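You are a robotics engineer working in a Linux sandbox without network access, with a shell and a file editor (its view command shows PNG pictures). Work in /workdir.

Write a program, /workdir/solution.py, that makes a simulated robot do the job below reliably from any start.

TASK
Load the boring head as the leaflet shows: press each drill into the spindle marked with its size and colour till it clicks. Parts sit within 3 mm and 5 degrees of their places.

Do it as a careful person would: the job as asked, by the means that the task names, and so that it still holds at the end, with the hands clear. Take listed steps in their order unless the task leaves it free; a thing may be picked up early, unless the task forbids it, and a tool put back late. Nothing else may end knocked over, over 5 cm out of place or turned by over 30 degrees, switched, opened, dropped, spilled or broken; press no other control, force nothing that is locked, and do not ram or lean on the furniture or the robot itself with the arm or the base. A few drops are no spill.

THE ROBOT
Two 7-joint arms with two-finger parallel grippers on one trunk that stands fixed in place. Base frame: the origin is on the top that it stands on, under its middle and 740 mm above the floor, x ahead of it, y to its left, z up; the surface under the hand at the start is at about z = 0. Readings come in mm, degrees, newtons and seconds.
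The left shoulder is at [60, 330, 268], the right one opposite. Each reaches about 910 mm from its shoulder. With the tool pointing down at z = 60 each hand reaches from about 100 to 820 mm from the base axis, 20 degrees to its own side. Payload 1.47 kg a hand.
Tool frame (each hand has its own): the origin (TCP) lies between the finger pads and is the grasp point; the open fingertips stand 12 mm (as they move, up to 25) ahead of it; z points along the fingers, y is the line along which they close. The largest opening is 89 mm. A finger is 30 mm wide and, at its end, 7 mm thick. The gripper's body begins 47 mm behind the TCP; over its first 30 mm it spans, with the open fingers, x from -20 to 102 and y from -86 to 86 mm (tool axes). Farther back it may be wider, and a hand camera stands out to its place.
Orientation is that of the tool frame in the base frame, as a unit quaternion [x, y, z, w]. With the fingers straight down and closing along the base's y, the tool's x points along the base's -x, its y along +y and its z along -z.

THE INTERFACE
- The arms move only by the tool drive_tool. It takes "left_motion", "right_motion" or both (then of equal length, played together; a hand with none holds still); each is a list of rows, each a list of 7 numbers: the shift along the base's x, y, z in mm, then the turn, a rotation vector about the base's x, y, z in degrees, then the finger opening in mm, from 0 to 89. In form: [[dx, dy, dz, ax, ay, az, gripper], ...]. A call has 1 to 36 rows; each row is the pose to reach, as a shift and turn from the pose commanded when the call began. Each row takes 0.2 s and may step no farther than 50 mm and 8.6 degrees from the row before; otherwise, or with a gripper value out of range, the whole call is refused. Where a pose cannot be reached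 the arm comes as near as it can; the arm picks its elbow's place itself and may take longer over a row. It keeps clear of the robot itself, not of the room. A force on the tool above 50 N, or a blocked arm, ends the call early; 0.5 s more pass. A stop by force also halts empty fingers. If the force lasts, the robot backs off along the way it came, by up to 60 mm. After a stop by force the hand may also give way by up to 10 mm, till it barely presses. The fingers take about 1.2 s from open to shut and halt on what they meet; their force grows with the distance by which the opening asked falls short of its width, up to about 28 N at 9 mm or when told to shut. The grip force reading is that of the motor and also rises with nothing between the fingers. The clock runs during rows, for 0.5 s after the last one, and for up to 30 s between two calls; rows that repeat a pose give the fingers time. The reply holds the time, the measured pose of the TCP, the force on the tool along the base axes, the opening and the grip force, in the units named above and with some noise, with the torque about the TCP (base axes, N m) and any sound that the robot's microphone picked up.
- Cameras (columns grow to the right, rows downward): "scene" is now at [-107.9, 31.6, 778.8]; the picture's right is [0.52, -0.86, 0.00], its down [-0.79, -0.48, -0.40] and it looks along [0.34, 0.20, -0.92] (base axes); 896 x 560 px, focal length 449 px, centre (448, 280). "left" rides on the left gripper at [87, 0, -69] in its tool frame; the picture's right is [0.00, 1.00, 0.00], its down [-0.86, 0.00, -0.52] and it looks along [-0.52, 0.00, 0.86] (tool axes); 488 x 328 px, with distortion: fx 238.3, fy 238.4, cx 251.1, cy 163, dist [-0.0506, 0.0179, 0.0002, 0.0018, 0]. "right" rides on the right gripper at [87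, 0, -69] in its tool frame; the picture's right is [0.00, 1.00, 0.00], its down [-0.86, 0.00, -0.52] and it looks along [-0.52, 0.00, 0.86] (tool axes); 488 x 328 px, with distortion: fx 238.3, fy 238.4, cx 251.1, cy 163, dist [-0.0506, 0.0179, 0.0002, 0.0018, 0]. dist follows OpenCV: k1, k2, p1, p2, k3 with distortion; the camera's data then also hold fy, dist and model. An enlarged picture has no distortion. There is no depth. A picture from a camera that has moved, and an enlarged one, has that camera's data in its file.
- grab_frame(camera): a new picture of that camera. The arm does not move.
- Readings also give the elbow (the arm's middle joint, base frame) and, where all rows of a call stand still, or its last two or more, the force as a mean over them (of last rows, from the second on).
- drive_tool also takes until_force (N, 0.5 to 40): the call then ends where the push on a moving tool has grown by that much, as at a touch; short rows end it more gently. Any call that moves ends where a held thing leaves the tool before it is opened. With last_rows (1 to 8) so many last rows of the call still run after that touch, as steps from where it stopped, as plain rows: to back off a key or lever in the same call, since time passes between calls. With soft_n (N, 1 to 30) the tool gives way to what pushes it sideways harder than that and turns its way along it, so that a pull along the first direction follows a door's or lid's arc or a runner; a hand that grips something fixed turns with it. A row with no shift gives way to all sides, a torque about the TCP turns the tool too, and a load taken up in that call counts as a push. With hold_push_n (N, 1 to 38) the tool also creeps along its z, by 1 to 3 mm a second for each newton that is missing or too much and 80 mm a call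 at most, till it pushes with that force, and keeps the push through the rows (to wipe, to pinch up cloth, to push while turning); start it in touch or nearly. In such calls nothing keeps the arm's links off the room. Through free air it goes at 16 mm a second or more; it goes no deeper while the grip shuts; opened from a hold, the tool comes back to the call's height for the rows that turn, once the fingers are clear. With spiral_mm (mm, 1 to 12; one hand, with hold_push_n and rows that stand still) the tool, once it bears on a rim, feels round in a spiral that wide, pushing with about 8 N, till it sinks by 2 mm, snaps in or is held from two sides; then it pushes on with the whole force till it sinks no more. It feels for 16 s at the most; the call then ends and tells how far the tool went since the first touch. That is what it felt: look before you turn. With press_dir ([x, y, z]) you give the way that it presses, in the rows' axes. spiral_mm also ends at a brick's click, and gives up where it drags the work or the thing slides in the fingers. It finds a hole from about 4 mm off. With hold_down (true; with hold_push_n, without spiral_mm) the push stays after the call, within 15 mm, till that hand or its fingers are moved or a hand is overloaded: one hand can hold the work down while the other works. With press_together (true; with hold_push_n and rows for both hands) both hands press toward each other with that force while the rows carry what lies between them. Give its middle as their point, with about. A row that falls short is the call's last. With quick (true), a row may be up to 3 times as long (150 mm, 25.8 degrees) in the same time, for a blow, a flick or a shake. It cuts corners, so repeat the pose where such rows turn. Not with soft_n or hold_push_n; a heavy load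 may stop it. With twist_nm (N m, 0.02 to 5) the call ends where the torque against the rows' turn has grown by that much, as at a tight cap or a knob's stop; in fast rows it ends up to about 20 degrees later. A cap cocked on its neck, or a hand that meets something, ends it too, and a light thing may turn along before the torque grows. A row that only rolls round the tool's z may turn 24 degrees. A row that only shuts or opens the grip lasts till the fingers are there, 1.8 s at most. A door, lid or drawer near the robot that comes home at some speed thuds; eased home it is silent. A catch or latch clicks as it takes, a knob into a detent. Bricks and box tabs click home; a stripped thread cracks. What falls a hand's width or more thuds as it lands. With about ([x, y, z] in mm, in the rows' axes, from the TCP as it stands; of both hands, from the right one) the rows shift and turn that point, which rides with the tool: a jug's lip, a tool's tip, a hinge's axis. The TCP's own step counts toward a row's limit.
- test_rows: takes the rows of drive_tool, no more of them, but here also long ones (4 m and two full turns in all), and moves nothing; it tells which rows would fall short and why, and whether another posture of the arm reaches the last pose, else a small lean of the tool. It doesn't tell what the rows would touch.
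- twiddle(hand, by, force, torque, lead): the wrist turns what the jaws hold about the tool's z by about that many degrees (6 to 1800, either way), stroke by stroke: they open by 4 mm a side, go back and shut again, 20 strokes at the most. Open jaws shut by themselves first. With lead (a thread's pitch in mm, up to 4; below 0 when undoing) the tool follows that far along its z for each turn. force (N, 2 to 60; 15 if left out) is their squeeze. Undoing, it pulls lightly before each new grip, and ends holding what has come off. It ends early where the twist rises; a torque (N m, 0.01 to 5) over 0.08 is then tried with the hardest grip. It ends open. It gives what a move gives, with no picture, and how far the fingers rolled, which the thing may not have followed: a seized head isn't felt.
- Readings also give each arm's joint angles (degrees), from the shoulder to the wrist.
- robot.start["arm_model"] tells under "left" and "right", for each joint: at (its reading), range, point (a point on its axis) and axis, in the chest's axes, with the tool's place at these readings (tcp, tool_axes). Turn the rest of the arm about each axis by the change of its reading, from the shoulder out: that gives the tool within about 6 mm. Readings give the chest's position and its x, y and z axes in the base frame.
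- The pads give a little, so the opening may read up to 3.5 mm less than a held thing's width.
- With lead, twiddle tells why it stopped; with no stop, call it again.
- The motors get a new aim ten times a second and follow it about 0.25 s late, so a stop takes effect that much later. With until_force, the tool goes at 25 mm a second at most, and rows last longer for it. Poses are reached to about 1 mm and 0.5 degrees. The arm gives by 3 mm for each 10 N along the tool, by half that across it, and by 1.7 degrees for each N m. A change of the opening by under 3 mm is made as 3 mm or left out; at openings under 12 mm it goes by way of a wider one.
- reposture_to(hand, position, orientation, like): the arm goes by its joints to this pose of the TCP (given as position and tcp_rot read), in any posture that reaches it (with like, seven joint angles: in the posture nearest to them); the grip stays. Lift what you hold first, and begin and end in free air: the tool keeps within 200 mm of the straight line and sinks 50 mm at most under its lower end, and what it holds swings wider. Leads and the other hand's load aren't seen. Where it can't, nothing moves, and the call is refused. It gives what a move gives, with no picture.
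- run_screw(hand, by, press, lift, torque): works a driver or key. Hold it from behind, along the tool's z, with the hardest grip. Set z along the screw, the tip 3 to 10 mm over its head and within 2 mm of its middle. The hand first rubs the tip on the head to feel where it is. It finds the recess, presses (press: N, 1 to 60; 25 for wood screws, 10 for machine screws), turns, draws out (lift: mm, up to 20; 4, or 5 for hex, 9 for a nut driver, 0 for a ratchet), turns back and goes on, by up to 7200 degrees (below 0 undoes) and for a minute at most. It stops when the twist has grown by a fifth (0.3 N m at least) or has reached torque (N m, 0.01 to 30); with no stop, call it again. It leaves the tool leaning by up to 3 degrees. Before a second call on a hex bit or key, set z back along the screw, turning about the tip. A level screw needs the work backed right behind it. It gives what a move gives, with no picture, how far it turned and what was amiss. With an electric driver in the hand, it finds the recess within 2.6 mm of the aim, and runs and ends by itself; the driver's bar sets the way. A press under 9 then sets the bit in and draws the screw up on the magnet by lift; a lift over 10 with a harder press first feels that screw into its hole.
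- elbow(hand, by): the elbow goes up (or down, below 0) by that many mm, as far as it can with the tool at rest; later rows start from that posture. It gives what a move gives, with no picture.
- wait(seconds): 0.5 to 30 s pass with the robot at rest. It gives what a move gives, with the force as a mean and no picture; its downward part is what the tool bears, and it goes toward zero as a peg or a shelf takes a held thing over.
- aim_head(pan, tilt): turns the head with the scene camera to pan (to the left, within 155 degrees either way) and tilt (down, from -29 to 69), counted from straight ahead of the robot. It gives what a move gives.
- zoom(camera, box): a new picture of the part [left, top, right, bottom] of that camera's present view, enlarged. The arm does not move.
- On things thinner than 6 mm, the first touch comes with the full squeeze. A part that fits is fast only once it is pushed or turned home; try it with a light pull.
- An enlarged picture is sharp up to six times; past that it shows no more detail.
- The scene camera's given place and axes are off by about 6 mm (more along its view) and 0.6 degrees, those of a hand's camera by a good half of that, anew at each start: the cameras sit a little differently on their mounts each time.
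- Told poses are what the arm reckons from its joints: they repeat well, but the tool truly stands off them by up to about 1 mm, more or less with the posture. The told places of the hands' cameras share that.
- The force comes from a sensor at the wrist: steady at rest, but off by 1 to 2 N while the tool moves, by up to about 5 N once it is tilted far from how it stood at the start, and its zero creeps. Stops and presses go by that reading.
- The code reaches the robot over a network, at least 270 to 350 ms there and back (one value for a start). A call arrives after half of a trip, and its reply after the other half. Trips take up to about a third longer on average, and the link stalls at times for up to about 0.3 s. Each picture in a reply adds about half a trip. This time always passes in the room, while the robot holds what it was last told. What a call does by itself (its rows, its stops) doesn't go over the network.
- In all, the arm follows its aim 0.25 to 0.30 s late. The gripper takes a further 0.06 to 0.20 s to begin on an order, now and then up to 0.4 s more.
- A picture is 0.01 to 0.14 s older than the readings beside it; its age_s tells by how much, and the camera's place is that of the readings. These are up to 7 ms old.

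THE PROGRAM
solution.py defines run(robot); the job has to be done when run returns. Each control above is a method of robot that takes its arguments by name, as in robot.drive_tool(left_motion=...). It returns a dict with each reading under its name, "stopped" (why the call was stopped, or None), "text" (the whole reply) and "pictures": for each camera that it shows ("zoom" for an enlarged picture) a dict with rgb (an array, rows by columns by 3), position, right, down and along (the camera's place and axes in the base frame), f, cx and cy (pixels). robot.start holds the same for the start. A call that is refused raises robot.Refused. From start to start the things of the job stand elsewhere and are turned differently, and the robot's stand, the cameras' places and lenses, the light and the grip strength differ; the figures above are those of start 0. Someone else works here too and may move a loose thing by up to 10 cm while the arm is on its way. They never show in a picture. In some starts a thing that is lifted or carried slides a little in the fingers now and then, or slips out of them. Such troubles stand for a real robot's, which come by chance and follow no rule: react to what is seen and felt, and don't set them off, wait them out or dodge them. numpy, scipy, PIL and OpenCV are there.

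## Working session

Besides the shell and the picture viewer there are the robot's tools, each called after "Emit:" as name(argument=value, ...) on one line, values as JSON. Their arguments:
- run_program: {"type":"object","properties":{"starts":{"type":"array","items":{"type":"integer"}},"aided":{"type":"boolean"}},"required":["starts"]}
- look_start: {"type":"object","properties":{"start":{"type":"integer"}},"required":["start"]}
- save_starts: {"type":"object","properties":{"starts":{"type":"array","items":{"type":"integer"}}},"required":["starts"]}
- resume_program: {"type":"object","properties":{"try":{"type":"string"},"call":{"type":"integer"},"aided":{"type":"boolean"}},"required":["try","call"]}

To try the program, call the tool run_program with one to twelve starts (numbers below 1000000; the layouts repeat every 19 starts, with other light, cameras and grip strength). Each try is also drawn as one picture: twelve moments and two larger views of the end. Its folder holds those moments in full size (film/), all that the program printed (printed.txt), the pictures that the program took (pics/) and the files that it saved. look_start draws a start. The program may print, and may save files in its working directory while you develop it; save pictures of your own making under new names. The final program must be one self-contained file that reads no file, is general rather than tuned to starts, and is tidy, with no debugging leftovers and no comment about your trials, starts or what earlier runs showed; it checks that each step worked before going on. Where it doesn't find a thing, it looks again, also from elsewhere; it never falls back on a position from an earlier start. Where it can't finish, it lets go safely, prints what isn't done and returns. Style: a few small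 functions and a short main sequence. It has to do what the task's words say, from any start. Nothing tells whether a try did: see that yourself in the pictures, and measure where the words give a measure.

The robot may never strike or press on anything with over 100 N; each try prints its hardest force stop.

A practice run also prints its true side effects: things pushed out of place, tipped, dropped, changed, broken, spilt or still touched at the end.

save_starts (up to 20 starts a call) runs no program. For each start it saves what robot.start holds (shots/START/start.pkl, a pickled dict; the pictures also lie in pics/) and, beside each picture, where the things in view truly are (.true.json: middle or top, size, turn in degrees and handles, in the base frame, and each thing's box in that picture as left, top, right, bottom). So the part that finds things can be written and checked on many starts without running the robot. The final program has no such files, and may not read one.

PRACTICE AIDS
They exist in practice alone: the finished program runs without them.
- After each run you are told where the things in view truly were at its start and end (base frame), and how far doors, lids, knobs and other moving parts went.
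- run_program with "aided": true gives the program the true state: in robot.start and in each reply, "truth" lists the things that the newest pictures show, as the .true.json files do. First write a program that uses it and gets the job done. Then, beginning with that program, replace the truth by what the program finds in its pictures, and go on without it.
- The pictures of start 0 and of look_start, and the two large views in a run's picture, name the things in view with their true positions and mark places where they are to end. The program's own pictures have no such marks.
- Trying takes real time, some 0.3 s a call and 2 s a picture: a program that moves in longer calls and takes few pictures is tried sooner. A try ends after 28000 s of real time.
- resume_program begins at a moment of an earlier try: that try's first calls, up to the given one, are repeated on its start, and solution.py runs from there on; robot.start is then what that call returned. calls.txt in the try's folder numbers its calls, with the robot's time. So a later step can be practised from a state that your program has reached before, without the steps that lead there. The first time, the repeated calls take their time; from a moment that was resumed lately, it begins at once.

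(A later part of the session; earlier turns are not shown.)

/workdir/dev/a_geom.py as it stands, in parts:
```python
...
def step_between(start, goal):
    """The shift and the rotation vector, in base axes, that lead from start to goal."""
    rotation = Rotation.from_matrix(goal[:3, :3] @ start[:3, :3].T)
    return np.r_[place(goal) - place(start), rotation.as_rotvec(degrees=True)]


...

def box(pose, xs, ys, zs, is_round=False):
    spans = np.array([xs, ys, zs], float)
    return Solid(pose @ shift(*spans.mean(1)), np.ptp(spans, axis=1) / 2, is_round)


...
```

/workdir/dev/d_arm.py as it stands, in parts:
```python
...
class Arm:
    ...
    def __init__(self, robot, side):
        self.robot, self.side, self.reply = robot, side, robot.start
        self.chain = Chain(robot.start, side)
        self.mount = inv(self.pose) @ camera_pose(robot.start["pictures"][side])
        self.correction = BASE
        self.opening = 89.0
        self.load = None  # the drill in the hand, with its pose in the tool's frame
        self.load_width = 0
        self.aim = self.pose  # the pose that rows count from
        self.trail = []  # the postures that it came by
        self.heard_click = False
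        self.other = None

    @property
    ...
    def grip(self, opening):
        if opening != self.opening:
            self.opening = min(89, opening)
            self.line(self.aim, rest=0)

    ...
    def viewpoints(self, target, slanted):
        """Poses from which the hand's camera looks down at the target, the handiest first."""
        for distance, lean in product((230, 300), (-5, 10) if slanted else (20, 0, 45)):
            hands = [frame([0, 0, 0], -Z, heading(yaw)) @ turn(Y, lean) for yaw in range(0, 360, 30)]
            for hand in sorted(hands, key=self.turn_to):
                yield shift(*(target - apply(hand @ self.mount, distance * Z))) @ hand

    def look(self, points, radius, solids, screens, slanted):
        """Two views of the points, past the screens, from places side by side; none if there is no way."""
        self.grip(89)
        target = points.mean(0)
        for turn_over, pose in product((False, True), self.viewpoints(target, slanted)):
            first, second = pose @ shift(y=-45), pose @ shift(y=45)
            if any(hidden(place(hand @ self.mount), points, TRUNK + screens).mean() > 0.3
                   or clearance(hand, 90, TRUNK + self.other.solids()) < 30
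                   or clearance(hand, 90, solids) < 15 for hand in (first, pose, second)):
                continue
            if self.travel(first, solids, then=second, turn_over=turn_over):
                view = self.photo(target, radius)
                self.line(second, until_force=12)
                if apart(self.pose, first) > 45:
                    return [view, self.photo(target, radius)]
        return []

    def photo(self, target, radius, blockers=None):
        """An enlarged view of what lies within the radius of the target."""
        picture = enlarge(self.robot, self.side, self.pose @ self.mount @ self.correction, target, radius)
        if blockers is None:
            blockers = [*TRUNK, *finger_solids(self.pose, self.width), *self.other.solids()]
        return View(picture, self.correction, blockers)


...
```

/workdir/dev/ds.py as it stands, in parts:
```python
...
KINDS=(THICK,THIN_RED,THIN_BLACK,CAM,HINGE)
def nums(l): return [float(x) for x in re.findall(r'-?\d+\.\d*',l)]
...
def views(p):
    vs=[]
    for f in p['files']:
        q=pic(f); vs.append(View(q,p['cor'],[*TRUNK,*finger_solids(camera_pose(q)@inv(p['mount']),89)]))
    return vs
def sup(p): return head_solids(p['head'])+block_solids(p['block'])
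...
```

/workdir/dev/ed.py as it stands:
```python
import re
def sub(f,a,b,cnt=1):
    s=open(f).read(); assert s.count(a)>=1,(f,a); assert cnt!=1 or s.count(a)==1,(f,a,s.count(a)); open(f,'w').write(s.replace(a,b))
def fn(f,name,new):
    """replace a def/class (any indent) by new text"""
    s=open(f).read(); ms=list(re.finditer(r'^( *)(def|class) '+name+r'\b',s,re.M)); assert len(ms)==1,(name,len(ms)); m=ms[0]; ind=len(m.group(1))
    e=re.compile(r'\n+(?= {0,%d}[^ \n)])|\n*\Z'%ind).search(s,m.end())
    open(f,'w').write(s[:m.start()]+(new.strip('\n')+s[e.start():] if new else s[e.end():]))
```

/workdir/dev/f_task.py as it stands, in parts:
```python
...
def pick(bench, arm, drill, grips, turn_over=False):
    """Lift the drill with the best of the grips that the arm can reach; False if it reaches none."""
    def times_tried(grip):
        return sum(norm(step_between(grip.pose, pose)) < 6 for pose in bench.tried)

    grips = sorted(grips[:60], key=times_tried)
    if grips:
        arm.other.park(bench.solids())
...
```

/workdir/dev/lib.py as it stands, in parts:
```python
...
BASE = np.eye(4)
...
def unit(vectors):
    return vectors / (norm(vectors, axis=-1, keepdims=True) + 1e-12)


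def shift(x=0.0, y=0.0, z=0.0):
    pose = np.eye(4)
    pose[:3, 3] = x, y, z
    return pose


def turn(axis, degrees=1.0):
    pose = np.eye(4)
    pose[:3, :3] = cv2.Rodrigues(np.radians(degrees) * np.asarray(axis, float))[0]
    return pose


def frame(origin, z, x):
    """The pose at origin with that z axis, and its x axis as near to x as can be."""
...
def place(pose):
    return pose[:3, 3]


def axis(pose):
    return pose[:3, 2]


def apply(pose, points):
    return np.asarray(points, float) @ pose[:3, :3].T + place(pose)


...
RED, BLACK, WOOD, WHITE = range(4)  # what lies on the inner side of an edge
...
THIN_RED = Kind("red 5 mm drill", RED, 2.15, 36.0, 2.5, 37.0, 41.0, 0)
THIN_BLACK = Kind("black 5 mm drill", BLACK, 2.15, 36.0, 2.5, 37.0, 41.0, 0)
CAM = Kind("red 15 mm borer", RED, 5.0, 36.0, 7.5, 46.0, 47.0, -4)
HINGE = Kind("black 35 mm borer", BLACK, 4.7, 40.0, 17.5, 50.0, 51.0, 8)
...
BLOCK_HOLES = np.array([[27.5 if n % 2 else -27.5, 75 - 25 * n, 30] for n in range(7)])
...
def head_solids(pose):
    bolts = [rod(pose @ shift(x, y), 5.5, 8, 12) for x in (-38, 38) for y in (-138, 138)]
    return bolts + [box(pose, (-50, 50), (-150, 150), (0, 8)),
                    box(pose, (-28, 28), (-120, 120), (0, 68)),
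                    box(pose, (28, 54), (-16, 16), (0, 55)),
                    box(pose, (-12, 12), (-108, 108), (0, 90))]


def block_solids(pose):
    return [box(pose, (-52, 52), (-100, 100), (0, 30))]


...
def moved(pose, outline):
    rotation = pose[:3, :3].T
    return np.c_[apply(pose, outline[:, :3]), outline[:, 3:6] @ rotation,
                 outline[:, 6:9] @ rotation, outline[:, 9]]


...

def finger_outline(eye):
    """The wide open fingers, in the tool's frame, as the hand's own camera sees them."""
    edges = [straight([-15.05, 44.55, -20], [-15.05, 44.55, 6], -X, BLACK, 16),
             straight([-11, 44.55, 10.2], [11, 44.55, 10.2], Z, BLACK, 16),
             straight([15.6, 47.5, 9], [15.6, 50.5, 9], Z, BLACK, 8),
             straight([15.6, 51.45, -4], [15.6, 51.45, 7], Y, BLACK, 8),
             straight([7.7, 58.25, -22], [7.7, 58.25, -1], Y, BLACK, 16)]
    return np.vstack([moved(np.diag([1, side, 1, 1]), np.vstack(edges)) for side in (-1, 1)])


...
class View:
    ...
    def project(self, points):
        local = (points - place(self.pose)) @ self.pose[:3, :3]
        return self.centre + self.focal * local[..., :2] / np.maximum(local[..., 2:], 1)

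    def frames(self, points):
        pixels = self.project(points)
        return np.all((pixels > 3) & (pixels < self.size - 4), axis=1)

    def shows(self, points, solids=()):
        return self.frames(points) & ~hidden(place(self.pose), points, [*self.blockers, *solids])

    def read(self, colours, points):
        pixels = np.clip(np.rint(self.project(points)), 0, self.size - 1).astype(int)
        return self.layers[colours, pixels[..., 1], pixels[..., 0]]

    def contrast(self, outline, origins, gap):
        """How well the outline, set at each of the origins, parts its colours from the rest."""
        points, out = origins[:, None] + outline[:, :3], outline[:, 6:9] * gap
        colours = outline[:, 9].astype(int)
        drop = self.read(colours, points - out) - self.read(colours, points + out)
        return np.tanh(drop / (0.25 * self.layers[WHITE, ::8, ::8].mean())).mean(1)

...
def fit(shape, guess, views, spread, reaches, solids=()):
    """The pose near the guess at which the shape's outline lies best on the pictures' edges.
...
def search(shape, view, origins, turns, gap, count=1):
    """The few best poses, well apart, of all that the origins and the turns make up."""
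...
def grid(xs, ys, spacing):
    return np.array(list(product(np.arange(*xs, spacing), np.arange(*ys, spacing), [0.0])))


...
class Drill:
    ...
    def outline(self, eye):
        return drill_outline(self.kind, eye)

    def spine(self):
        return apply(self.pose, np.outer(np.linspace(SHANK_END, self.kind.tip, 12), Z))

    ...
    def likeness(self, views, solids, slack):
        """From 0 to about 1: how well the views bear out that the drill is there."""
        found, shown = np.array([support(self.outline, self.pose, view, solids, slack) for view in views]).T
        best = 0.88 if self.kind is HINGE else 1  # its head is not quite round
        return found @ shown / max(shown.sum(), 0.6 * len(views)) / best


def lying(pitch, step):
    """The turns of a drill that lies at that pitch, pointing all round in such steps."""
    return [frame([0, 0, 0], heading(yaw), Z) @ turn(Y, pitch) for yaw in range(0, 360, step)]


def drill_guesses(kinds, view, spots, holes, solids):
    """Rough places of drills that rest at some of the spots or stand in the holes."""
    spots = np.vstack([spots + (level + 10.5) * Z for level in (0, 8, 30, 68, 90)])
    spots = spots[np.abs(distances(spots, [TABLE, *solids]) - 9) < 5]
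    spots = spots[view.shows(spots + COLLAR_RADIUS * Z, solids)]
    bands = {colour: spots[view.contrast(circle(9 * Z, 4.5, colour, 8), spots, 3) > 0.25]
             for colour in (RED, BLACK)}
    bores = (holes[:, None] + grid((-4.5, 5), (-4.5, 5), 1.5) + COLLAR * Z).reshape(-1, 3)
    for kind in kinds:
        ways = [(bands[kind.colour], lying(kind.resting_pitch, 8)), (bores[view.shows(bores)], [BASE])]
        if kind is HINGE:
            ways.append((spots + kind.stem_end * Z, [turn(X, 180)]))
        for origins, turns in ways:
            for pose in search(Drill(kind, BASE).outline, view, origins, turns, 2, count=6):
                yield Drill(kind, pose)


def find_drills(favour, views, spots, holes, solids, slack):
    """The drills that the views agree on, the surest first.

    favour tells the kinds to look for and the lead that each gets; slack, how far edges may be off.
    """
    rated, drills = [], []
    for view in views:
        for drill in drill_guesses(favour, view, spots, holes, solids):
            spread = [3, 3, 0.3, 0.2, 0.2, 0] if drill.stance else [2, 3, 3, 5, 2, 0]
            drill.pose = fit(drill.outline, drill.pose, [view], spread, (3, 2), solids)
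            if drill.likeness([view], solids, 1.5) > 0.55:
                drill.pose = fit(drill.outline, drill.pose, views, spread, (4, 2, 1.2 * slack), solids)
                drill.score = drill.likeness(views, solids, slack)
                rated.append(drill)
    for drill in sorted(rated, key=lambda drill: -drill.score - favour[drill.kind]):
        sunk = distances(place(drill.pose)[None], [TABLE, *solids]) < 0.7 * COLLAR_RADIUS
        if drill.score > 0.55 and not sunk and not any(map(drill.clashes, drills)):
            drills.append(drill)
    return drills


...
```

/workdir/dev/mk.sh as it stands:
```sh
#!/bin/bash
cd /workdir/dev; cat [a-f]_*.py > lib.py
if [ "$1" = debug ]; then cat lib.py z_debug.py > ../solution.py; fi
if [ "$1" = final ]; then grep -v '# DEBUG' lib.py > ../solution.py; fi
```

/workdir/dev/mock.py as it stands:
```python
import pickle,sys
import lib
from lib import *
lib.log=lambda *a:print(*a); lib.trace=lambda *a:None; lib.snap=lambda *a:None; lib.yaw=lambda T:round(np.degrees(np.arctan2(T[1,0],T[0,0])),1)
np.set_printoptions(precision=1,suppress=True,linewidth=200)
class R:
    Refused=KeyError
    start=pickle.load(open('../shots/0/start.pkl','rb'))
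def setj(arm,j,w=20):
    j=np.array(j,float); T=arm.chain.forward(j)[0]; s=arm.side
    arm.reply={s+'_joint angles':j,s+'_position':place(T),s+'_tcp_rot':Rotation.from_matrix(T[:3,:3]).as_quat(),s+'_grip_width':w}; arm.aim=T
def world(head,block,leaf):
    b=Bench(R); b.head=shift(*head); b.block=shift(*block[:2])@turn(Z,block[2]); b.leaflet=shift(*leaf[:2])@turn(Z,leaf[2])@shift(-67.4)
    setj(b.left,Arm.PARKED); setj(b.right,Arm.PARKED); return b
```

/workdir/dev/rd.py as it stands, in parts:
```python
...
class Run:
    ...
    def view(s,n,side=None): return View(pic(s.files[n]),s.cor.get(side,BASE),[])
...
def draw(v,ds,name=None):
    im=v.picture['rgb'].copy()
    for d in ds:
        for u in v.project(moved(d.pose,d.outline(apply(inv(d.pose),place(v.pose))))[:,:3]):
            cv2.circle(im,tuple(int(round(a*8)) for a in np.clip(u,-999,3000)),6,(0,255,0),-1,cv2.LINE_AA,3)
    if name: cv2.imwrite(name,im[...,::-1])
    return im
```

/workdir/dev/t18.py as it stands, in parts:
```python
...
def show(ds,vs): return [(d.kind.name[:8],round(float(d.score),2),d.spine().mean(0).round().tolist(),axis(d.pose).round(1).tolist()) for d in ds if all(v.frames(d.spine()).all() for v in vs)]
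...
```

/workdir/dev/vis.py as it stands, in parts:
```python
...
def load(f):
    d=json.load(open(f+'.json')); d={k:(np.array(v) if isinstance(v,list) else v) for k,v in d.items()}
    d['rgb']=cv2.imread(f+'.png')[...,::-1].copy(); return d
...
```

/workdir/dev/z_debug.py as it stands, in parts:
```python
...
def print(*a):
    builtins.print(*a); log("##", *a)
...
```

View /tmp/a.png

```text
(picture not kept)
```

```bash
cd /workdir/dev && cat ds.py; ls -lt *.py | head -30; cat > t42.py <<'EOF'
from rd import *
r=Run('028_start195')
head=shift(270,190,0); block=shift(270,-100,0)
sol=head_solids(head)+block_solids(block)
holes=apply(block,BLOCK_HOLES)
ims=[]
for a,b,c in ((386,388,395),(402,404,411),(418,420,426),(435,437,444),(451,453,459),(467,469,475),(541,543,549),(557,559,565)):
    vs=[r.view(a,'right'),r.view(b,'right')]
    d=Drill(HINGE,frame([281.5,55,18],X,Z))
    d.pose=fit(d.outline,d.pose,vs,[2,3,3,5,2,0],(4,2,.72),sol)
    print(a,round(d.likeness(vs,sol,.6),2),[round(d.likeness([v],sol,1.5),2) for v in vs],place(d.pose),(axis(d.pose)*57.3),[v.contrast(moved(d.pose,d.outline(apply(inv(d.pose),place(v.pose)))),np.zeros((1,3)),2)*100 for v in vs])
    v=r.view(c,'right')
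    p=fit(d.outline,d.pose,[v],[0,2,2,4,0,0],(5,3,1.5,.7),sol); e=Drill(HINGE,p)
    print('   confirm',round(e.likeness([v],sol,.6),2),place(p),axis(p)*57.3)
    if a==386:
        spots=grid((-150,150),(-150,150),2.5)+[293,55,0]
        for v in vs:
            for g in drill_guesses([HINGE],v,spots,holes,sol): print('      guess',place(g.pose),axis(g.pose)*57.3,v.contrast(moved(g.pose,d.outline(apply(inv(g.pose),place(v.pose)))),np.zeros((1,3)),2)*100)
EOF
python t42.py
```

```text
import os; os.environ['OMP_NUM_THREADS']='1'; os.environ['OPENBLAS_NUM_THREADS']='1'
from rd import *
cv2.setNumThreads(1)
KINDS=(THICK,THIN_RED,THIN_BLACK,CAM,HINGE)
def nums(l): return [float(x) for x in re.findall(r'-?\d+\.\d*',l)]
def pairs(name):
    r=Run(name); L=open(r.dir+'/log.txt').read().split('\n'); out=[]; head=block=None
    for i,l in enumerate(L):
        if l.startswith('head '): v=nums(l); head=shift(*v[:2])@turn(Z,v[3])
        if l.startswith('block '): v=nums(l); block=shift(*v[:2])@turn(Z,v[3])
        if l.startswith('    go ') and L[i+1].startswith('  seen'):
            _,side,t=l.split()[:3]; ns=r.after(float(t)-.01,2); j=i+1
            while L[j].startswith('  seen'): j+=1
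            out.append(dict(run=name,ns=ns,files=[r.files[n] for n in ns],cor=r.cor[side],head=head,block=block,seen=L[i+1:j],t=float(t),mount=r.mount))
    return out
def views(p):
    vs=[]
    for f in p['files']:
        q=pic(f); vs.append(View(q,p['cor'],[*TRUNK,*finger_solids(camera_pose(q)@inv(p['mount']),89)]))
    return vs
def sup(p): return head_solids(p['head'])+block_solids(p['block'])
if __name__=='__main__':
    P=[]
    for d in sorted(glob.glob('../runs/02[456]_*')): P+=pairs(os.path.basename(d)+'/')
    pickle.dump(P,open('pairs.pkl','wb')); print(len(P))
-rw-r--r-- 1 agent agent 65413 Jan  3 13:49 lib.py
-rw-r--r-- 1 agent agent  1048 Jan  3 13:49 t41.py
-rw-r--r-- 1 agent agent   429 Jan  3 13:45 t40.py
-rw-r--r-- 1 agent agent 12423 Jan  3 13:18 f_task.py
-rw-r--r-- 1 agent agent 14552 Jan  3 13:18 e_bench.py
-rw-r--r-- 1 agent agent 16104 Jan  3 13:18 d_arm.py
-rw-r--r-- 1 agent agent  3930 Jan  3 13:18 a_geom.py
-rw-r--r-- 1 agent agent  3378 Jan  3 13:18 e99.py
-rw-r--r-- 1 agent agent  9968 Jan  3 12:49 c_vision.py
-rw-r--r-- 1 agent agent   558 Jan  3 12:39 t20.py
-rw-r--r-- 1 agent agent   623 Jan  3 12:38 t19.py
-rw-r--r-- 1 agent agent  1599 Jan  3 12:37 t18.py
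-rw-r--r-- 1 agent agent   646 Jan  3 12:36 t17.py
-rw-r--r-- 1 agent agent  1129 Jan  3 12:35 t16.py
-rw-r--r-- 1 agent agent  1420 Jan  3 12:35 rd.py
-rw-r--r-- 1 agent agent  1292 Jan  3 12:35 ds.py
-rw-r--r-- 1 agent agent   697 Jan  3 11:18 z_stress.py
-rw-r--r-- 1 agent agent  8436 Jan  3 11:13 b_shapes.py
-rw-r--r-- 1 agent agent  1093 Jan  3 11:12 t15.py
-rw-r--r-- 1 agent agent   860 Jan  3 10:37 t14.py
-rw-r--r-- 1 agent agent  4071 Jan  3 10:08 mc.py
-rw-r--r-- 1 agent agent  1575 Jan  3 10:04 t13.py
-rw-r--r-- 1 agent agent  1315 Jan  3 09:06 z_debug.py
-rw-r--r-- 1 agent agent   807 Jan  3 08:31 t12.py
-rw-r--r-- 1 agent agent   966 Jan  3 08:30 t11.py
-rw-r--r-- 1 agent agent  1255 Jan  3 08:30 t10.py
-rw-r--r-- 1 agent agent  1028 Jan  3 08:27 t9.py
-rw-r--r-- 1 agent agent   795 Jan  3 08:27 mock.py
-rw-r--r-- 1 agent agent   746 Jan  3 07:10 t8.py
-rw-r--r-- 1 agent agent  1489 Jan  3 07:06 exp.py
386 0.79 [np.float64(0.91), np.float64(0.88)] [281.2  54.2  19.3] [57.3 -0.2 -0. ] [array([41.5], dtype=float32), array([46.], dtype=float32)]
   confirm 0.97 [280.2  53.4  19.3] [57.3 -0.  -0. ]
      guess [300.5  60.   40.5] [-56.6   4.    8. ] [62.4]
      guess [278.   55.   18.5] [-55.5  11.8   8. ] [61.2]
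      guess [248.   57.5  40.5] [56.2  7.9  8. ] [52.]
      guess [278.   60.   40.5] [  2.  -56.7   8. ] [54.4]
      guess [295.5  57.5  18.5] [-56.6   4.    8. ] [55.2]
      guess [258.   62.5  18.5] [ 2.  56.7  8. ] [50.5]
      guess [290.5  60.   80.5] [  0.   -0.  -57.3] [42.8]
      guess [268.   60.   80.5] [  0.   -0.  -57.3] [26.2]
      guess [280.5  57.5  58.5] [  0.   -0.  -57.3] [44.]
      guess [278.   92.5 140.5] [  0.   -0.  -57.3] [24.9]
      guess [245.5  57.5  58.5] [  0.   -0.  -57.3] [23.7]
      guess [285.5  65.  118.5] [  0.   -0.  -57.3] [18.]
      guess [280.5  55.   18.5] [-55.5  11.8   8. ] [60.6]
      guess [260.5  60.   18.5] [ 2.  56.7  8. ] [45.]
      guess [233.   67.5  18.5] [ 54.5 -15.6   8. ] [42.6]
      guess [270.5   7.5  40.5] [ 2.  56.7  8. ] [45.9]
      guess [233.   45.   18.5] [48.1 30.1  8. ] [44.8]
      guess [295.5  47.5  18.5] [-55.5 -11.8   8. ] [40.9]
      guess [239.5 -28.   40. ] [ 0.   0.  57.3] [13.4]
      guess [296.  -54.5  40. ] [ 0.   0.  57.3] [34.]
      guess [280.5  55.   58.5] [  0.   -0.  -57.3] [41.6]
      guess [275.5  85.  140.5] [  0.   -0.  -57.3] [17.2]
      guess [248.   52.5  58.5] [  0.   -0.  -57.3] [17.4]
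      guess [298.   57.5  80.5] [  0.   -0.  -57.3] [31.6]
      guess [298.  -47.5  80.5] [  0.   -0.  -57.3] [30.6]
      guess [328.   42.5  50.5] [  0.   -0.  -57.3] [10.8]
402 0.74 [np.float64(0.83), np.float64(0.82)] [280.7  54.6  18.5] [57.2  3.4 -1.9] [array([35.1], dtype=float32), array([39.6], dtype=float32)]
   confirm 1.01 [280.1  53.9  18.5] [57.3  0.6 -1.9]
418 0.68 [np.float64(0.84), np.float64(0.82)] [280.   54.5  18.4] [56.9  4.7 -5. ] [array([45.6], dtype=float32), array([44.2], dtype=float32)]
   confirm 1.04 [279.9  54.3  18.4] [57.1  0.2 -5. ]
435 0.78 [np.float64(0.86), np.float64(0.84)] [280.   54.8  18.2] [57.   4.3 -4.2] [array([41.], dtype=float32), array([44.3], dtype=float32)]
   confirm 0.75 [279.9  53.9  18.2] [57.1  0.9 -4.2]
451 0.78 [np.float64(0.84), np.float64(0.84)] [280.2  54.6  18.4] [57.   4.5 -4.1] [array([42.9], dtype=float32), array([41.7], dtype=float32)]
   confirm 0.73 [280.1  54.   18.4] [57.1  0.8 -4.1]
467 0.71 [np.float64(0.82), np.float64(0.84)] [280.1  54.6  18. ] [57.   4.1 -3.7] [array([39.4], dtype=float32), array([41.5], dtype=float32)]
   confirm 0.81 [280.3  54.2  18. ] [57.2  0.8 -3.7]
541 0.8 [np.float64(0.92), np.float64(0.83)] [280.4  54.7  18.3] [57.   4.6 -3.5] [array([44.5], dtype=float32), array([42.2], dtype=float32)]
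   confirm 1.03 [280.1  54.2  18.3] [57.2  0.4 -3.5]
557 0.78 [np.float64(0.93), np.float64(0.83)] [280.1  54.8  18.4] [56.9  4.6 -4.3] [array([45.3], dtype=float32), array([43.2], dtype=float32)]
   confirm 0.92 [279.7  53.6  18.4] [57.1  2.6 -4.3]
```

```bash
cd /workdir/dev && for f in t16.py t17.py t18.py t19.py t20.py z_stress.py; do echo "== $f"; cat $f; done; nproc; ls -la *.pkl
```

```text
== t16.py
from ds import *
P=pickle.load(open('pairs.pkl','rb')); out=[]; done=set()
def dark(d,v,S):
    eye=apply(inv(d.pose),place(v.pose)); f=np.arctan2(eye[1],eye[0])
    def lum(z,r,a):
        p=apply(d.pose,arc(z*Z,r,f+a,0)[:,:3]); return np.median(v.read(WHITE,p))
    band=lum(0,10,np.linspace(-.9,.9,9))
    return [lum(45,15,s*np.linspace(.5,1,5))/band for s in (-1,1)]
for k,p in enumerate(P):
    for l in p['seen']:
        if 'black' not in l: continue
        v=nums(l); ax=unit(np.array(v[4:7])); kind=[q for q in KINDS if q.name in l][0]
        if abs(ax[2])>.8 or v[0]<.7: continue
        vs=views(p); key=(p['run'],*np.round(np.array(v[1:3])/8),*np.round(place(vs[0].pose)/10))
        if key in done: continue
        done.add(key); S=sup(p); o=np.array(v[1:4])-ax*(kind.tip-28)/2; res={}
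        for q in (THICK,THIN_BLACK,HINGE):
            d=Drill(q,frame(o,ax,Z)); d.pose=fit(d.outline,d.pose,vs,[2,3,3,5,2,0],(4,2,.72),S); d.score=d.likeness(vs,S,.6); res[q]=d
        out.append((k,kind,res,{q:[dark(res[q],w,S) for w in vs] for q in res},'True' in l))
pickle.dump(out,open('t16.pkl','wb')); print(len(out))
== t17.py
from ds import *
P=pickle.load(open('pairs.pkl','rb')); O=pickle.load(open('t16.pkl','rb'))
im=np.full((700,1400,3),255,np.uint8); col={THICK:(255,0,0),HINGE:(0,0,255),THIN_BLACK:(0,160,0)}
for k,kind,res,dk,whole in O:
    f=np.mean(np.max(dk[kind],1)); s=res[HINGE].score-max(res[THICK].score,res[THIN_BLACK].score)
    cv2.circle(im,(int(f*250),int(350-s*600)),4,col[kind],-1 if whole else 1)
    if abs(s)<.07 or (f>1.7)==(kind==HINGE): print(k,P[k]['run'],kind.name[:8],whole,[round(res[q].score,2).item() for q in res],np.array(dk[kind]).ravel())
for x in range(6): cv2.line(im,(x*250,0),(x*250,700),(200,200,200))
cv2.imwrite('m0.png',im)
== t18.py
from ds import *
import time
P=pickle.load(open('pairs.pkl','rb')); F={k:0 for k in KINDS}
def holes(p): 
    free=apply(p['head'],SPINDLES); return np.vstack([apply(p['block'],BLOCK_HOLES),free,free+CATCH*Z])
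def spots(vs):
    v=vs[0]; ray=v.pose[:3,:3]@np.r_[(v.size/2-v.centre)/v.focal,1]; c=place(v.pose)+ray*(22-place(v.pose)[2])/ray[2]
    return grid((-150,150),(-150,150),2.5)+c*[1,1,0]
def show(ds,vs): return [(d.kind.name[:8],round(float(d.score),2),d.spine().mean(0).round().tolist(),axis(d.pose).round(1).tolist()) for d in ds if all(v.frames(d.spine()).all() for v in vs)]
if __name__=='__main__':
  ims=[]
  for k in (537,538,541,544,554,576):
    p=P[k]; vs=views(p); t=time.time(); ds=find_drills(F,vs,spots(vs),holes(p),sup(p),.6); print(k,round(time.time()-t,1),show(ds,vs)); ims.append(draw(vs[0],ds))
  for name,t0 in (('026_start7/',237),('026_start16/',925)):
    r=Run(name); n=[n for n in r.ns if r.t[n]>t0 and cv2.imread(r.files[n]).shape[1]>600][0]; p=[p for p in P if p['run']==name][0]
    b=Bench(R); b.head,b.block=p['head'],p['block']; v=View(pic(r.files[n]),BASE,TRUNK); bl=find_standing(block_outline,v,range(-90,90,6),8,8); b.align(v,place(bl)-place(b.block)); v=View(pic(r.files[n]),b.correction,TRUNK)
    t=time.time(); ds=b.drills_in([v],grid(*WORK_AREA,3),1.2); print(round(time.time()-t,1),show(ds,[v])); im=draw(v,ds); c=v.project(place(p['head'])-[0,80,0]).astype(int); ims.append(cv2.resize(im[c[1]-90:c[1]+74,c[0]-122:c[0]+122],None,fx=2,fy=2))
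  ims.append(0*ims[0]); cv2.imwrite('m0.png',np.vstack([np.hstack(ims[i:i+3]) for i in (0,3,6)])[...,::-1])
== t19.py
from t18 import *
ims=[]
for k in (537,554):
    for v in views(P[k]): ims.append(cv2.resize(v.picture['rgb'],(732,492)))
cv2.imwrite('m1.png',np.vstack([np.hstack(ims[i:i+2]) for i in (0,2)])[...,::-1])
import cProfile,pstats
p=P[537]; vs=views(p); cProfile.run('find_drills(F,vs,spots(vs),holes(p),sup(p),.6)','/tmp/p'); pstats.Stats('/tmp/p').sort_stats('cumtime').print_stats(10)
for pitch in (-20,-35,-50,-60):
    d=Drill(THICK,frame([265,106,33],heading(128),Z)@turn(Y,pitch)@shift(z=-14.5)); d.pose=fit(d.outline,d.pose,vs,[2,3,3,5,2,0],(4,2,.72),sup(p)); print(place(d.pose),axis(d.pose),d.likeness(vs,sup(p),.6))
== t20.py
from t18 import *
G=lib.drill_guesses
for k in eval(sys.argv[1]):
    p=P[k]; vs=views(p); res=[]
    for lean in (0,1):
        lib.drill_guesses=lambda *a,may_lean:G(*a,lean)
        t=time.time(); ds=find_drills(F,vs,spots(vs),holes(p),sup(p),.6); res.append(([d for d in ds if d.score>.7 and all(v.frames(d.spine()).all() for v in vs)],time.time()-t))
    (a,ta),(b,tb)=res
    print(k,p['run'],f'{ta:.0f} {tb:.0f}',len(a),'lost',show([d for d in a if not any(map(d.matches,b))],vs),'new',show([d for d in b if not any(map(d.matches,a))],vs),flush=True)
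== z_stress.py


_tp = Arm.take_posture
_st = dict(rng=None, n=0)
def _take_posture(self, joints):
    if _st['rng'] is None:
        _st['rng'] = np.random.default_rng(int(self.robot.start['pictures']['scene']['rgb'].sum()))
    rng = _st['rng']
    if self.load and _st['n'] < 4 and rng.random() < 0.3:
        _st['n'] += 1
        _tp(self, self.joints + rng.uniform(0.25, 1) * (joints - self.joints))
        log("DROP", self.side, self.load.kind.name, place(self.pose @ self.load.pose))
        name, self.load = self.load.kind.name, None
        self.grip(self.width + 8)
        self.grip(0)
        raise Setback(f"TEST DROP of the {name}")
    return _tp(self, joints)
Arm.take_posture = _take_posture
2
-rw-r--r-- 1 agent agent 352072214 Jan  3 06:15 all.pkl
-rw-r--r-- 1 agent agent      6422 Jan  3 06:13 cal2.pkl
-rw-r--r-- 1 agent agent    233787 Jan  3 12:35 pairs.pkl
-rw-r--r-- 1 agent agent    328016 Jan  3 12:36 t16.pkl
-rw-r--r-- 1 agent agent     79072 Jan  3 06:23 t3.pkl
```

```bash
cd /workdir/dev && cat > t43.py <<'EOF'
from ds import *
P=pickle.load(open('pairs.pkl','rb')); out=[]
def side(d,v):
    pts=np.outer([15,18,21,24],Z)
    a,b=(v.read(d.kind.colour,apply(d.pose,s*pts)).mean() for s in (1,-1))
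    return (a-b)/v.layers[WHITE,::8,::8].mean()
for k,p in enumerate(P):
    vs=None
    for l in p['seen']:
        v=nums(l); ax=unit(np.array(v[4:7])); kind=[q for q in KINDS if q.name in l][0]
        if abs(ax[2])>.8 or 'True' not in l: continue
        vs=vs or views(p); S=sup(p); o=np.array(v[1:4])-ax*(kind.tip-28)/2
        d=Drill(kind,frame(o,ax,Z)); d.pose=fit(d.outline,d.pose,vs,[2,3,3,5,2,0],(2,.72),S); d.score=d.likeness(vs,S,.6)
        out.append((k,d,v[0],[side(d,w) for w in vs],[w.shows(apply(d.pose,[[0,0,20],[0,0,-20]])+5*Z,S).all() for w in vs]))
pickle.dump(out,open('t43.pkl','wb')); print(len(out))
for kind in KINDS:
    for lo,hi in ((0,.7),(.7,.8),(.8,2)):
        m=np.array([np.mean(s) for k,d,sc,s,sh in out if d.kind is kind and lo<sc<=hi])
        if len(m): print(kind.name,lo,hi,len(m),np.percentile(m*100,[0,1,5,25,50,90]))
EOF
time python t43.py
```

```text
1045
black 8 mm drill 0 0.7 11 [-5.6 -5.6 -5.3 13.9 44.6 50. ]
black 8 mm drill 0.7 0.8 27 [28.8 33.1 45.7 58.9 62.6 95.8]
black 8 mm drill 0.8 2 71 [29.7 30.7 47.  64.5 74.2 96.8]
red 5 mm drill 0 0.7 4 [-2.3 -1.9  0.   9.5 21.8 38.4]
red 5 mm drill 0.7 0.8 5 [12.5 12.5 12.6 12.9 15.8 31.6]
red 5 mm drill 0.8 2 322 [19.4 25.1 40.2 48.1 53.1 59.3]
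black 5 mm drill 0 0.7 59 [-71.9 -70.5 -50.6  53.3  62.6  71.5]
black 5 mm drill 0.7 0.8 9 [-42.7 -42.6 -41.9 -40.5 -38.5  39.5]
black 5 mm drill 0.8 2 146 [31.2 41.8 51.7 64.2 70.3 94.6]
red 15 mm borer 0 0.7 10 [-2.7 -2.7 -2.6 -2.3 45.6 57.8]
red 15 mm borer 0.7 0.8 2 [45.6 45.7 46.2 48.6 51.5 56.3]
red 15 mm borer 0.8 2 176 [16.3 32.3 49.4 56.6 59.8 68.4]
black 35 mm borer 0 0.7 23 [-49.  -47.  -38.6 -10.   52.5  93.3]
black 35 mm borer 0.7 0.8 19 [-20.6  -9.1  37.1  50.9  67.1 103. ]
black 35 mm borer 0.8 2 161 [-26.9  32.2  53.   65.3  72.   99.3]
real	0m42.299s
user	0m38.692s
sys	0m2.844s
```

```bash
cd /workdir/dev && cat > t44.py <<'EOF'
from ds import *
P=pickle.load(open('pairs.pkl','rb')); O=pickle.load(open('t43.pkl','rb')); ims=[]; done=set()
for k,d,sc,s,sh in O:
    if np.mean(s)<.2 and sc>.62:
        key=(P[k]['run'],d.kind.name,*np.round(place(d.pose)/15)); print(k,P[k]['run'],d.kind.name,sc,np.array(s)*100,sh)
        if key in done: continue
        done.add(key); v=views(P[k])[int(np.argmin(s))]; im=draw(v,[d]); c=v.project(d.spine().mean(0))
        im=cv2.warpAffine(im,np.array([[2,0,160-2*c[0]],[0,2,160-2*c[1]]]),(320,320)); cv2.putText(im,f'{k} {d.kind.name[:8]} {sc} {np.mean(s):.2f}',(3,18),0,.55,(255,255,0),2); ims.append(im)
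ims=ims[:16]
while len(ims)%4: ims.append(0*ims[0])
cv2.imwrite('/tmp/a.png',np.vstack([np.hstack(ims[i:i+4]) for i in range(0,len(ims),4)])[...,::-1])
EOF
python t44.py | sed 's/np.True_/T/g; s/np.False_/F/g'
```

```text
162 025_start121/ red 5 mm drill 0.77 [ 2.  29.5] [T, T]
180 025_start122/ red 5 mm drill 0.7 [30.8 -4. ] [T, T]
211 025_start129/ red 5 mm drill 0.89 [13.7 25.1] [F, F]
215 025_start141/ red 5 mm drill 0.78 [33.3 -8.2] [T, T]
282 026_start11/ black 35 mm borer 0.73 [-12.6 -28.6] [T, T]
285 026_start11/ black 5 mm drill 0.8 [-31.9 -47.4] [T, T]
290 026_start11/ black 5 mm drill 0.76 [-36.3 -36.3] [T, T]
302 026_start11/ black 5 mm drill 0.79 [-33.2 -47.8] [T, T]
304 026_start11/ black 5 mm drill 0.77 [-28.1 -36.1] [T, T]
308 026_start11/ black 5 mm drill 0.79 [-30.2 -46.9] [T, T]
312 026_start11/ black 5 mm drill 0.78 [-39.6 -41.5] [T, T]
337 026_start14/ red 15 mm borer 0.68 [-2.2 -2.4] [F, T]
344 026_start14/ red 15 mm borer 0.66 [-2.8 -1.8] [T, T]
347 026_start14/ red 5 mm drill 0.67 [-2.3 -2.4] [T, T]
349 026_start14/ red 15 mm borer 0.66 [-2.6 -2.9] [T, T]
350 026_start14/ red 15 mm borer 0.66 [-2.7 -2.4] [T, T]
501 026_start4/ red 15 mm borer 0.84 [14.1 18.5] [T, F]
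511 026_start5/ black 35 mm borer 0.81 [-51.5  -2.3] [T, T]
513 026_start5/ black 35 mm borer 0.69 [-17.3  -0.9] [T, T]
515 026_start5/ black 35 mm borer 0.65 [-13.7  -8. ] [T, T]
517 026_start5/ black 35 mm borer 0.63 [-24.9 -12.3] [T, T]
519 026_start5/ black 35 mm borer 0.68 [-99.1   1.1] [F, T]
520 026_start5/ black 5 mm drill 0.76 [-45.4 -40.1] [T, T]
534 026_start7/ red 5 mm drill 0.73 [-2.4 28.3] [T, T]
614 026_start9/ black 35 mm borer 0.63 [-18.3  54.1] [T, T]
624 026_start9/ black 35 mm borer 0.69 [-6.7  9.2] [T, T]
```

View /tmp/a.png

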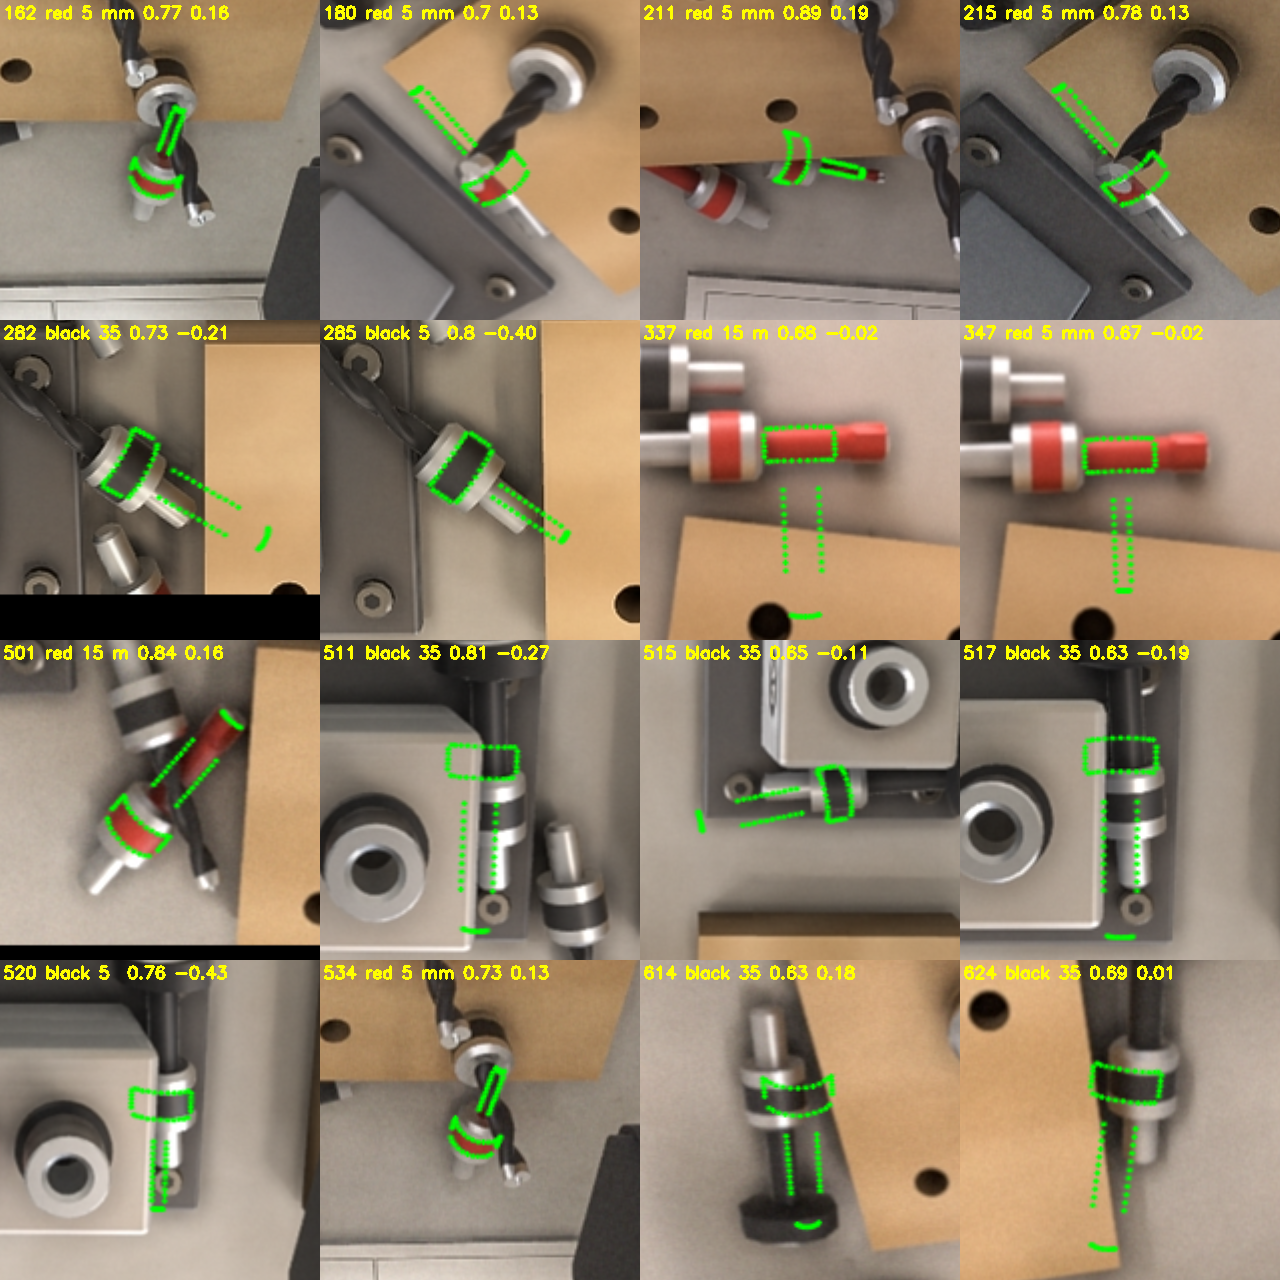

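```bash
cd /workdir/dev && mkdir -p old28 && cp [a-f]_*.py lib.py old28/ && cp lib.py lib28.py && cp ../solution.py old28/solution.py && cat > e100.py <<'EOF'
from ed import *
sub('b_shapes.py','''def finger_outline(eye):''','''def stem_and_shank(kind):
    """Outline rows whose inner side lies on the painted stem and whose outer side on the bare shank."""
    return np.array([[0, 0, 0, *X, *(-reach * Z), kind.colour] for reach in np.linspace(7, 12, 12)])


def finger_outline(eye):''')
sub('c_vision.py','''    def spine(self):''','''    def features(self, eye):
        return np.vstack([self.outline(eye), stem_and_shank(self.kind)])

    def is_right_way_round(self, view):
        return view.contrast(moved(self.pose, stem_and_shank(self.kind)), np.zeros((1, 3)), 2)[0] > 0.25

    def spine(self):''')
sub('c_vision.py','''        ways = [(bands[kind.colour], lying(kind.resting_pitch, 8)), (bores[view.shows(bores)], [BASE])]
        if kind is HINGE:
            ways.append((spots + kind.stem_end * Z, [turn(X, 180)]))
        for origins, turns in ways:
            for pose in search(Drill(kind, BASE).outline, view, origins, turns, 2, count=6):
''','''        model = Drill(kind, BASE)
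        ways = [(model.features, bands[kind.colour], lying(kind.resting_pitch, 8)),
                (model.outline, bores[view.shows(bores)], [BASE])]
        if kind is HINGE:
            ways.append((model.outline, spots + kind.stem_end * Z, [turn(X, 180)]))
        for shape, origins, turns in ways:
            for pose in search(shape, view, origins, turns, 2, count=6):
''')
sub('c_vision.py','''                rated.append(drill)
''','''                if drill.stance or any(map(drill.is_right_way_round, views)):
                    rated.append(drill)
''')
EOF
PYTHONPATH=. python e100.py && ./mk.sh && python t41.py | grep -v free
cat > t45.py <<'EOF'
from t18 import *
import lib28
KO={k:getattr(lib28,n) for k,n in zip(KINDS,'THICK THIN_RED THIN_BLACK CAM HINGE'.split())}
for k in eval(sys.argv[1]):
    p=P[k]; vs=views(p); res=[]
    for m in (lib28,lib):
        t=time.time(); ds=m.find_drills({(KO[q] if m is lib28 else q):0 for q in KINDS},vs,spots(vs),holes(p),sup(p),.6)
        ds=[Drill([q for q in KINDS if q==d.kind][0],d.pose,d.score) for d in ds]
        res.append(([d for d in ds if d.score>.7 and all(v.frames(d.spine()).all() for v in vs)],time.time()-t))
    (a,ta),(b,tb)=res
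    print(k,p['run'],f'{ta:.0f} {tb:.0f}',len(a),'lost',show([d for d in a if not any(map(d.matches,b))],vs),'new',show([d for d in b if not any(map(d.matches,a))],vs),flush=True)
EOF
python -c "import pickle;print(len(pickle.load(open('pairs.pkl','rb'))))"
(python t45.py 'range(0,len(P),4)' > /tmp/r0.txt 2>&1 &) ; (python t45.py 'range(2,len(P),4)' > /tmp/r1.txt 2>&1 &) ; sleep 400; cat /tmp/r[01].txt | wc -l; cat /tmp/r[01].txt | grep -v 'lost \[\] new \[\]'; head -3 /tmp/r0.txt
```

```text
386 0.68 [282.   60.5  17.9] [293.4  59.5  18.8] [56.9 -4.8  4.6]
   confirm 0.93 [281.   54.1  17.9] [57.1 -2.1  4.5]
402 0.74 [280.9  54.7  17.8] [292.3  56.2  18.3] [56.8  7.4  2.7]
   confirm 0.98 [280.7  54.   17.8] [57.2 -1.1  2.7]
418 0.77 [281.   54.5  18.2] [292.4  55.9  18.8] [56.8  7.   2.9]
   confirm 0.96 [281.   54.3  18.2] [57.2 -0.1  2.8]
435 0.76 [280.5  54.8  17.4] [291.9  56.   17.5] [57.   5.7  0.6]
   confirm 0.83 [280.9  54.8  17.4] [57.3 -1.4  0.5]
451 0.74 [280.7  54.7  17.2] [292.1  56.   17.6] [56.9  6.6  1.9]
   confirm 0.86 [281.5  55.2  17.3] [57.2 -2.6  1.9]
467 0.76 [280.7  54.6  17.3] [292.1  55.8  17.7] [56.9  6.2  1.9]
   confirm 0.85 [281.4  54.8  17.4] [57.2 -2.5  1.8]
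541 0.74 [281.   54.5  18.5] [292.4  55.8  18.7] [56.9  6.4  1.1]
   confirm 0.87 [280.7  54.3  18.5] [57.3  0.5  1.1]
557 0.68 [281.6  60.2  17.6] [293.   59.3  18.4] [57.  -4.6  4. ]
   confirm 0.94 [281.1  54.1  17.7] [57.1 -2.3  4. ]
636
115
168 025_start121/ 3 3 1 lost [('black 5 ', 0.75, [279.0, 2.0, 16.0], [-0.4, 0.9, -0.0])] new [('black 35', 0.72, [286.0, -14.0, 13.0], [0.2, -1.0, 0.2])]
166 025_start121/ 4 4 2 lost [('black 8 ', 0.8, [288.0, -17.0, 13.0], [0.2, -1.0, 0.1])] new [('black 35', 0.81, [287.0, -15.0, 13.0], [0.2, -1.0, 0.2])]
0 024_start101/ 5 4 2 lost [] new []
4 024_start101/ 5 7 1 lost [] new []
8 024_start101/ 3 3 1 lost [] new []
```

```bash
cd /workdir/dev && cat > e101.py <<'EOF'
from ed import *
sub('a_geom.py','''def box(pose, xs''','''def repeats(pose, earlier):
    """How many of the earlier poses are about the same as this one."""
    return sum(norm(step_between(pose, other)) < 6 for other in earlier)


def box(pose, xs''')
sub('f_task.py','''    def times_tried(grip):
        return sum(norm(step_between(grip.pose, pose)) < 6 for pose in bench.tried)

    grips = sorted(grips[:60], key=times_tried)
''','''    grips = sorted(grips[:60], key=lambda grip: repeats(grip.pose, bench.tried, 6))
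''')
sub('a_geom.py','def repeats(pose, earlier):','def repeats(pose, earlier, within):')
sub('a_geom.py','other)) < 6 for','other)) < within for')
sub('d_arm.py','''        self.heard_click = False
        self.other = None
''','''        self.looked_from = []
        self.heard_click = False
        self.other = None
''')
sub('d_arm.py','''        for turn_over, pose in product((False, True), self.viewpoints(target, slanted)):
''','''        fresh_first = sorted(self.viewpoints(target, slanted), key=lambda pose: repeats(pose, self.looked_from, 25))
        for turn_over, pose in product((False, True), fresh_first):
''')
sub('d_arm.py','''                view = self.photo(target, radius)
''','''                self.looked_from.append(pose)
                view = self.photo(target, radius)
''')
sub('d_arm.py','''        fresh_first = sorted(self.viewpoints(target, slanted), key=lambda pose: repeats(pose, self.looked_from, 25))
        for turn_over, pose in product((False, True), fresh_first):
''','''        poses = sorted(self.viewpoints(target, slanted), key=lambda pose: repeats(pose, self.looked_from, 25))
        for turn_over, pose in product((False, True), poses):
''')
sub('d_arm.py','''"""Two views of the points, past the screens, from places side by side; none if there is no way."""''','''"""Two views of the points, past the screens, from new places side by side; none if there is no way."""''')
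EOF
PYTHONPATH=. python e101.py; sleep 560; cat /tmp/r[01].txt | wc -l
```

```text
276
```

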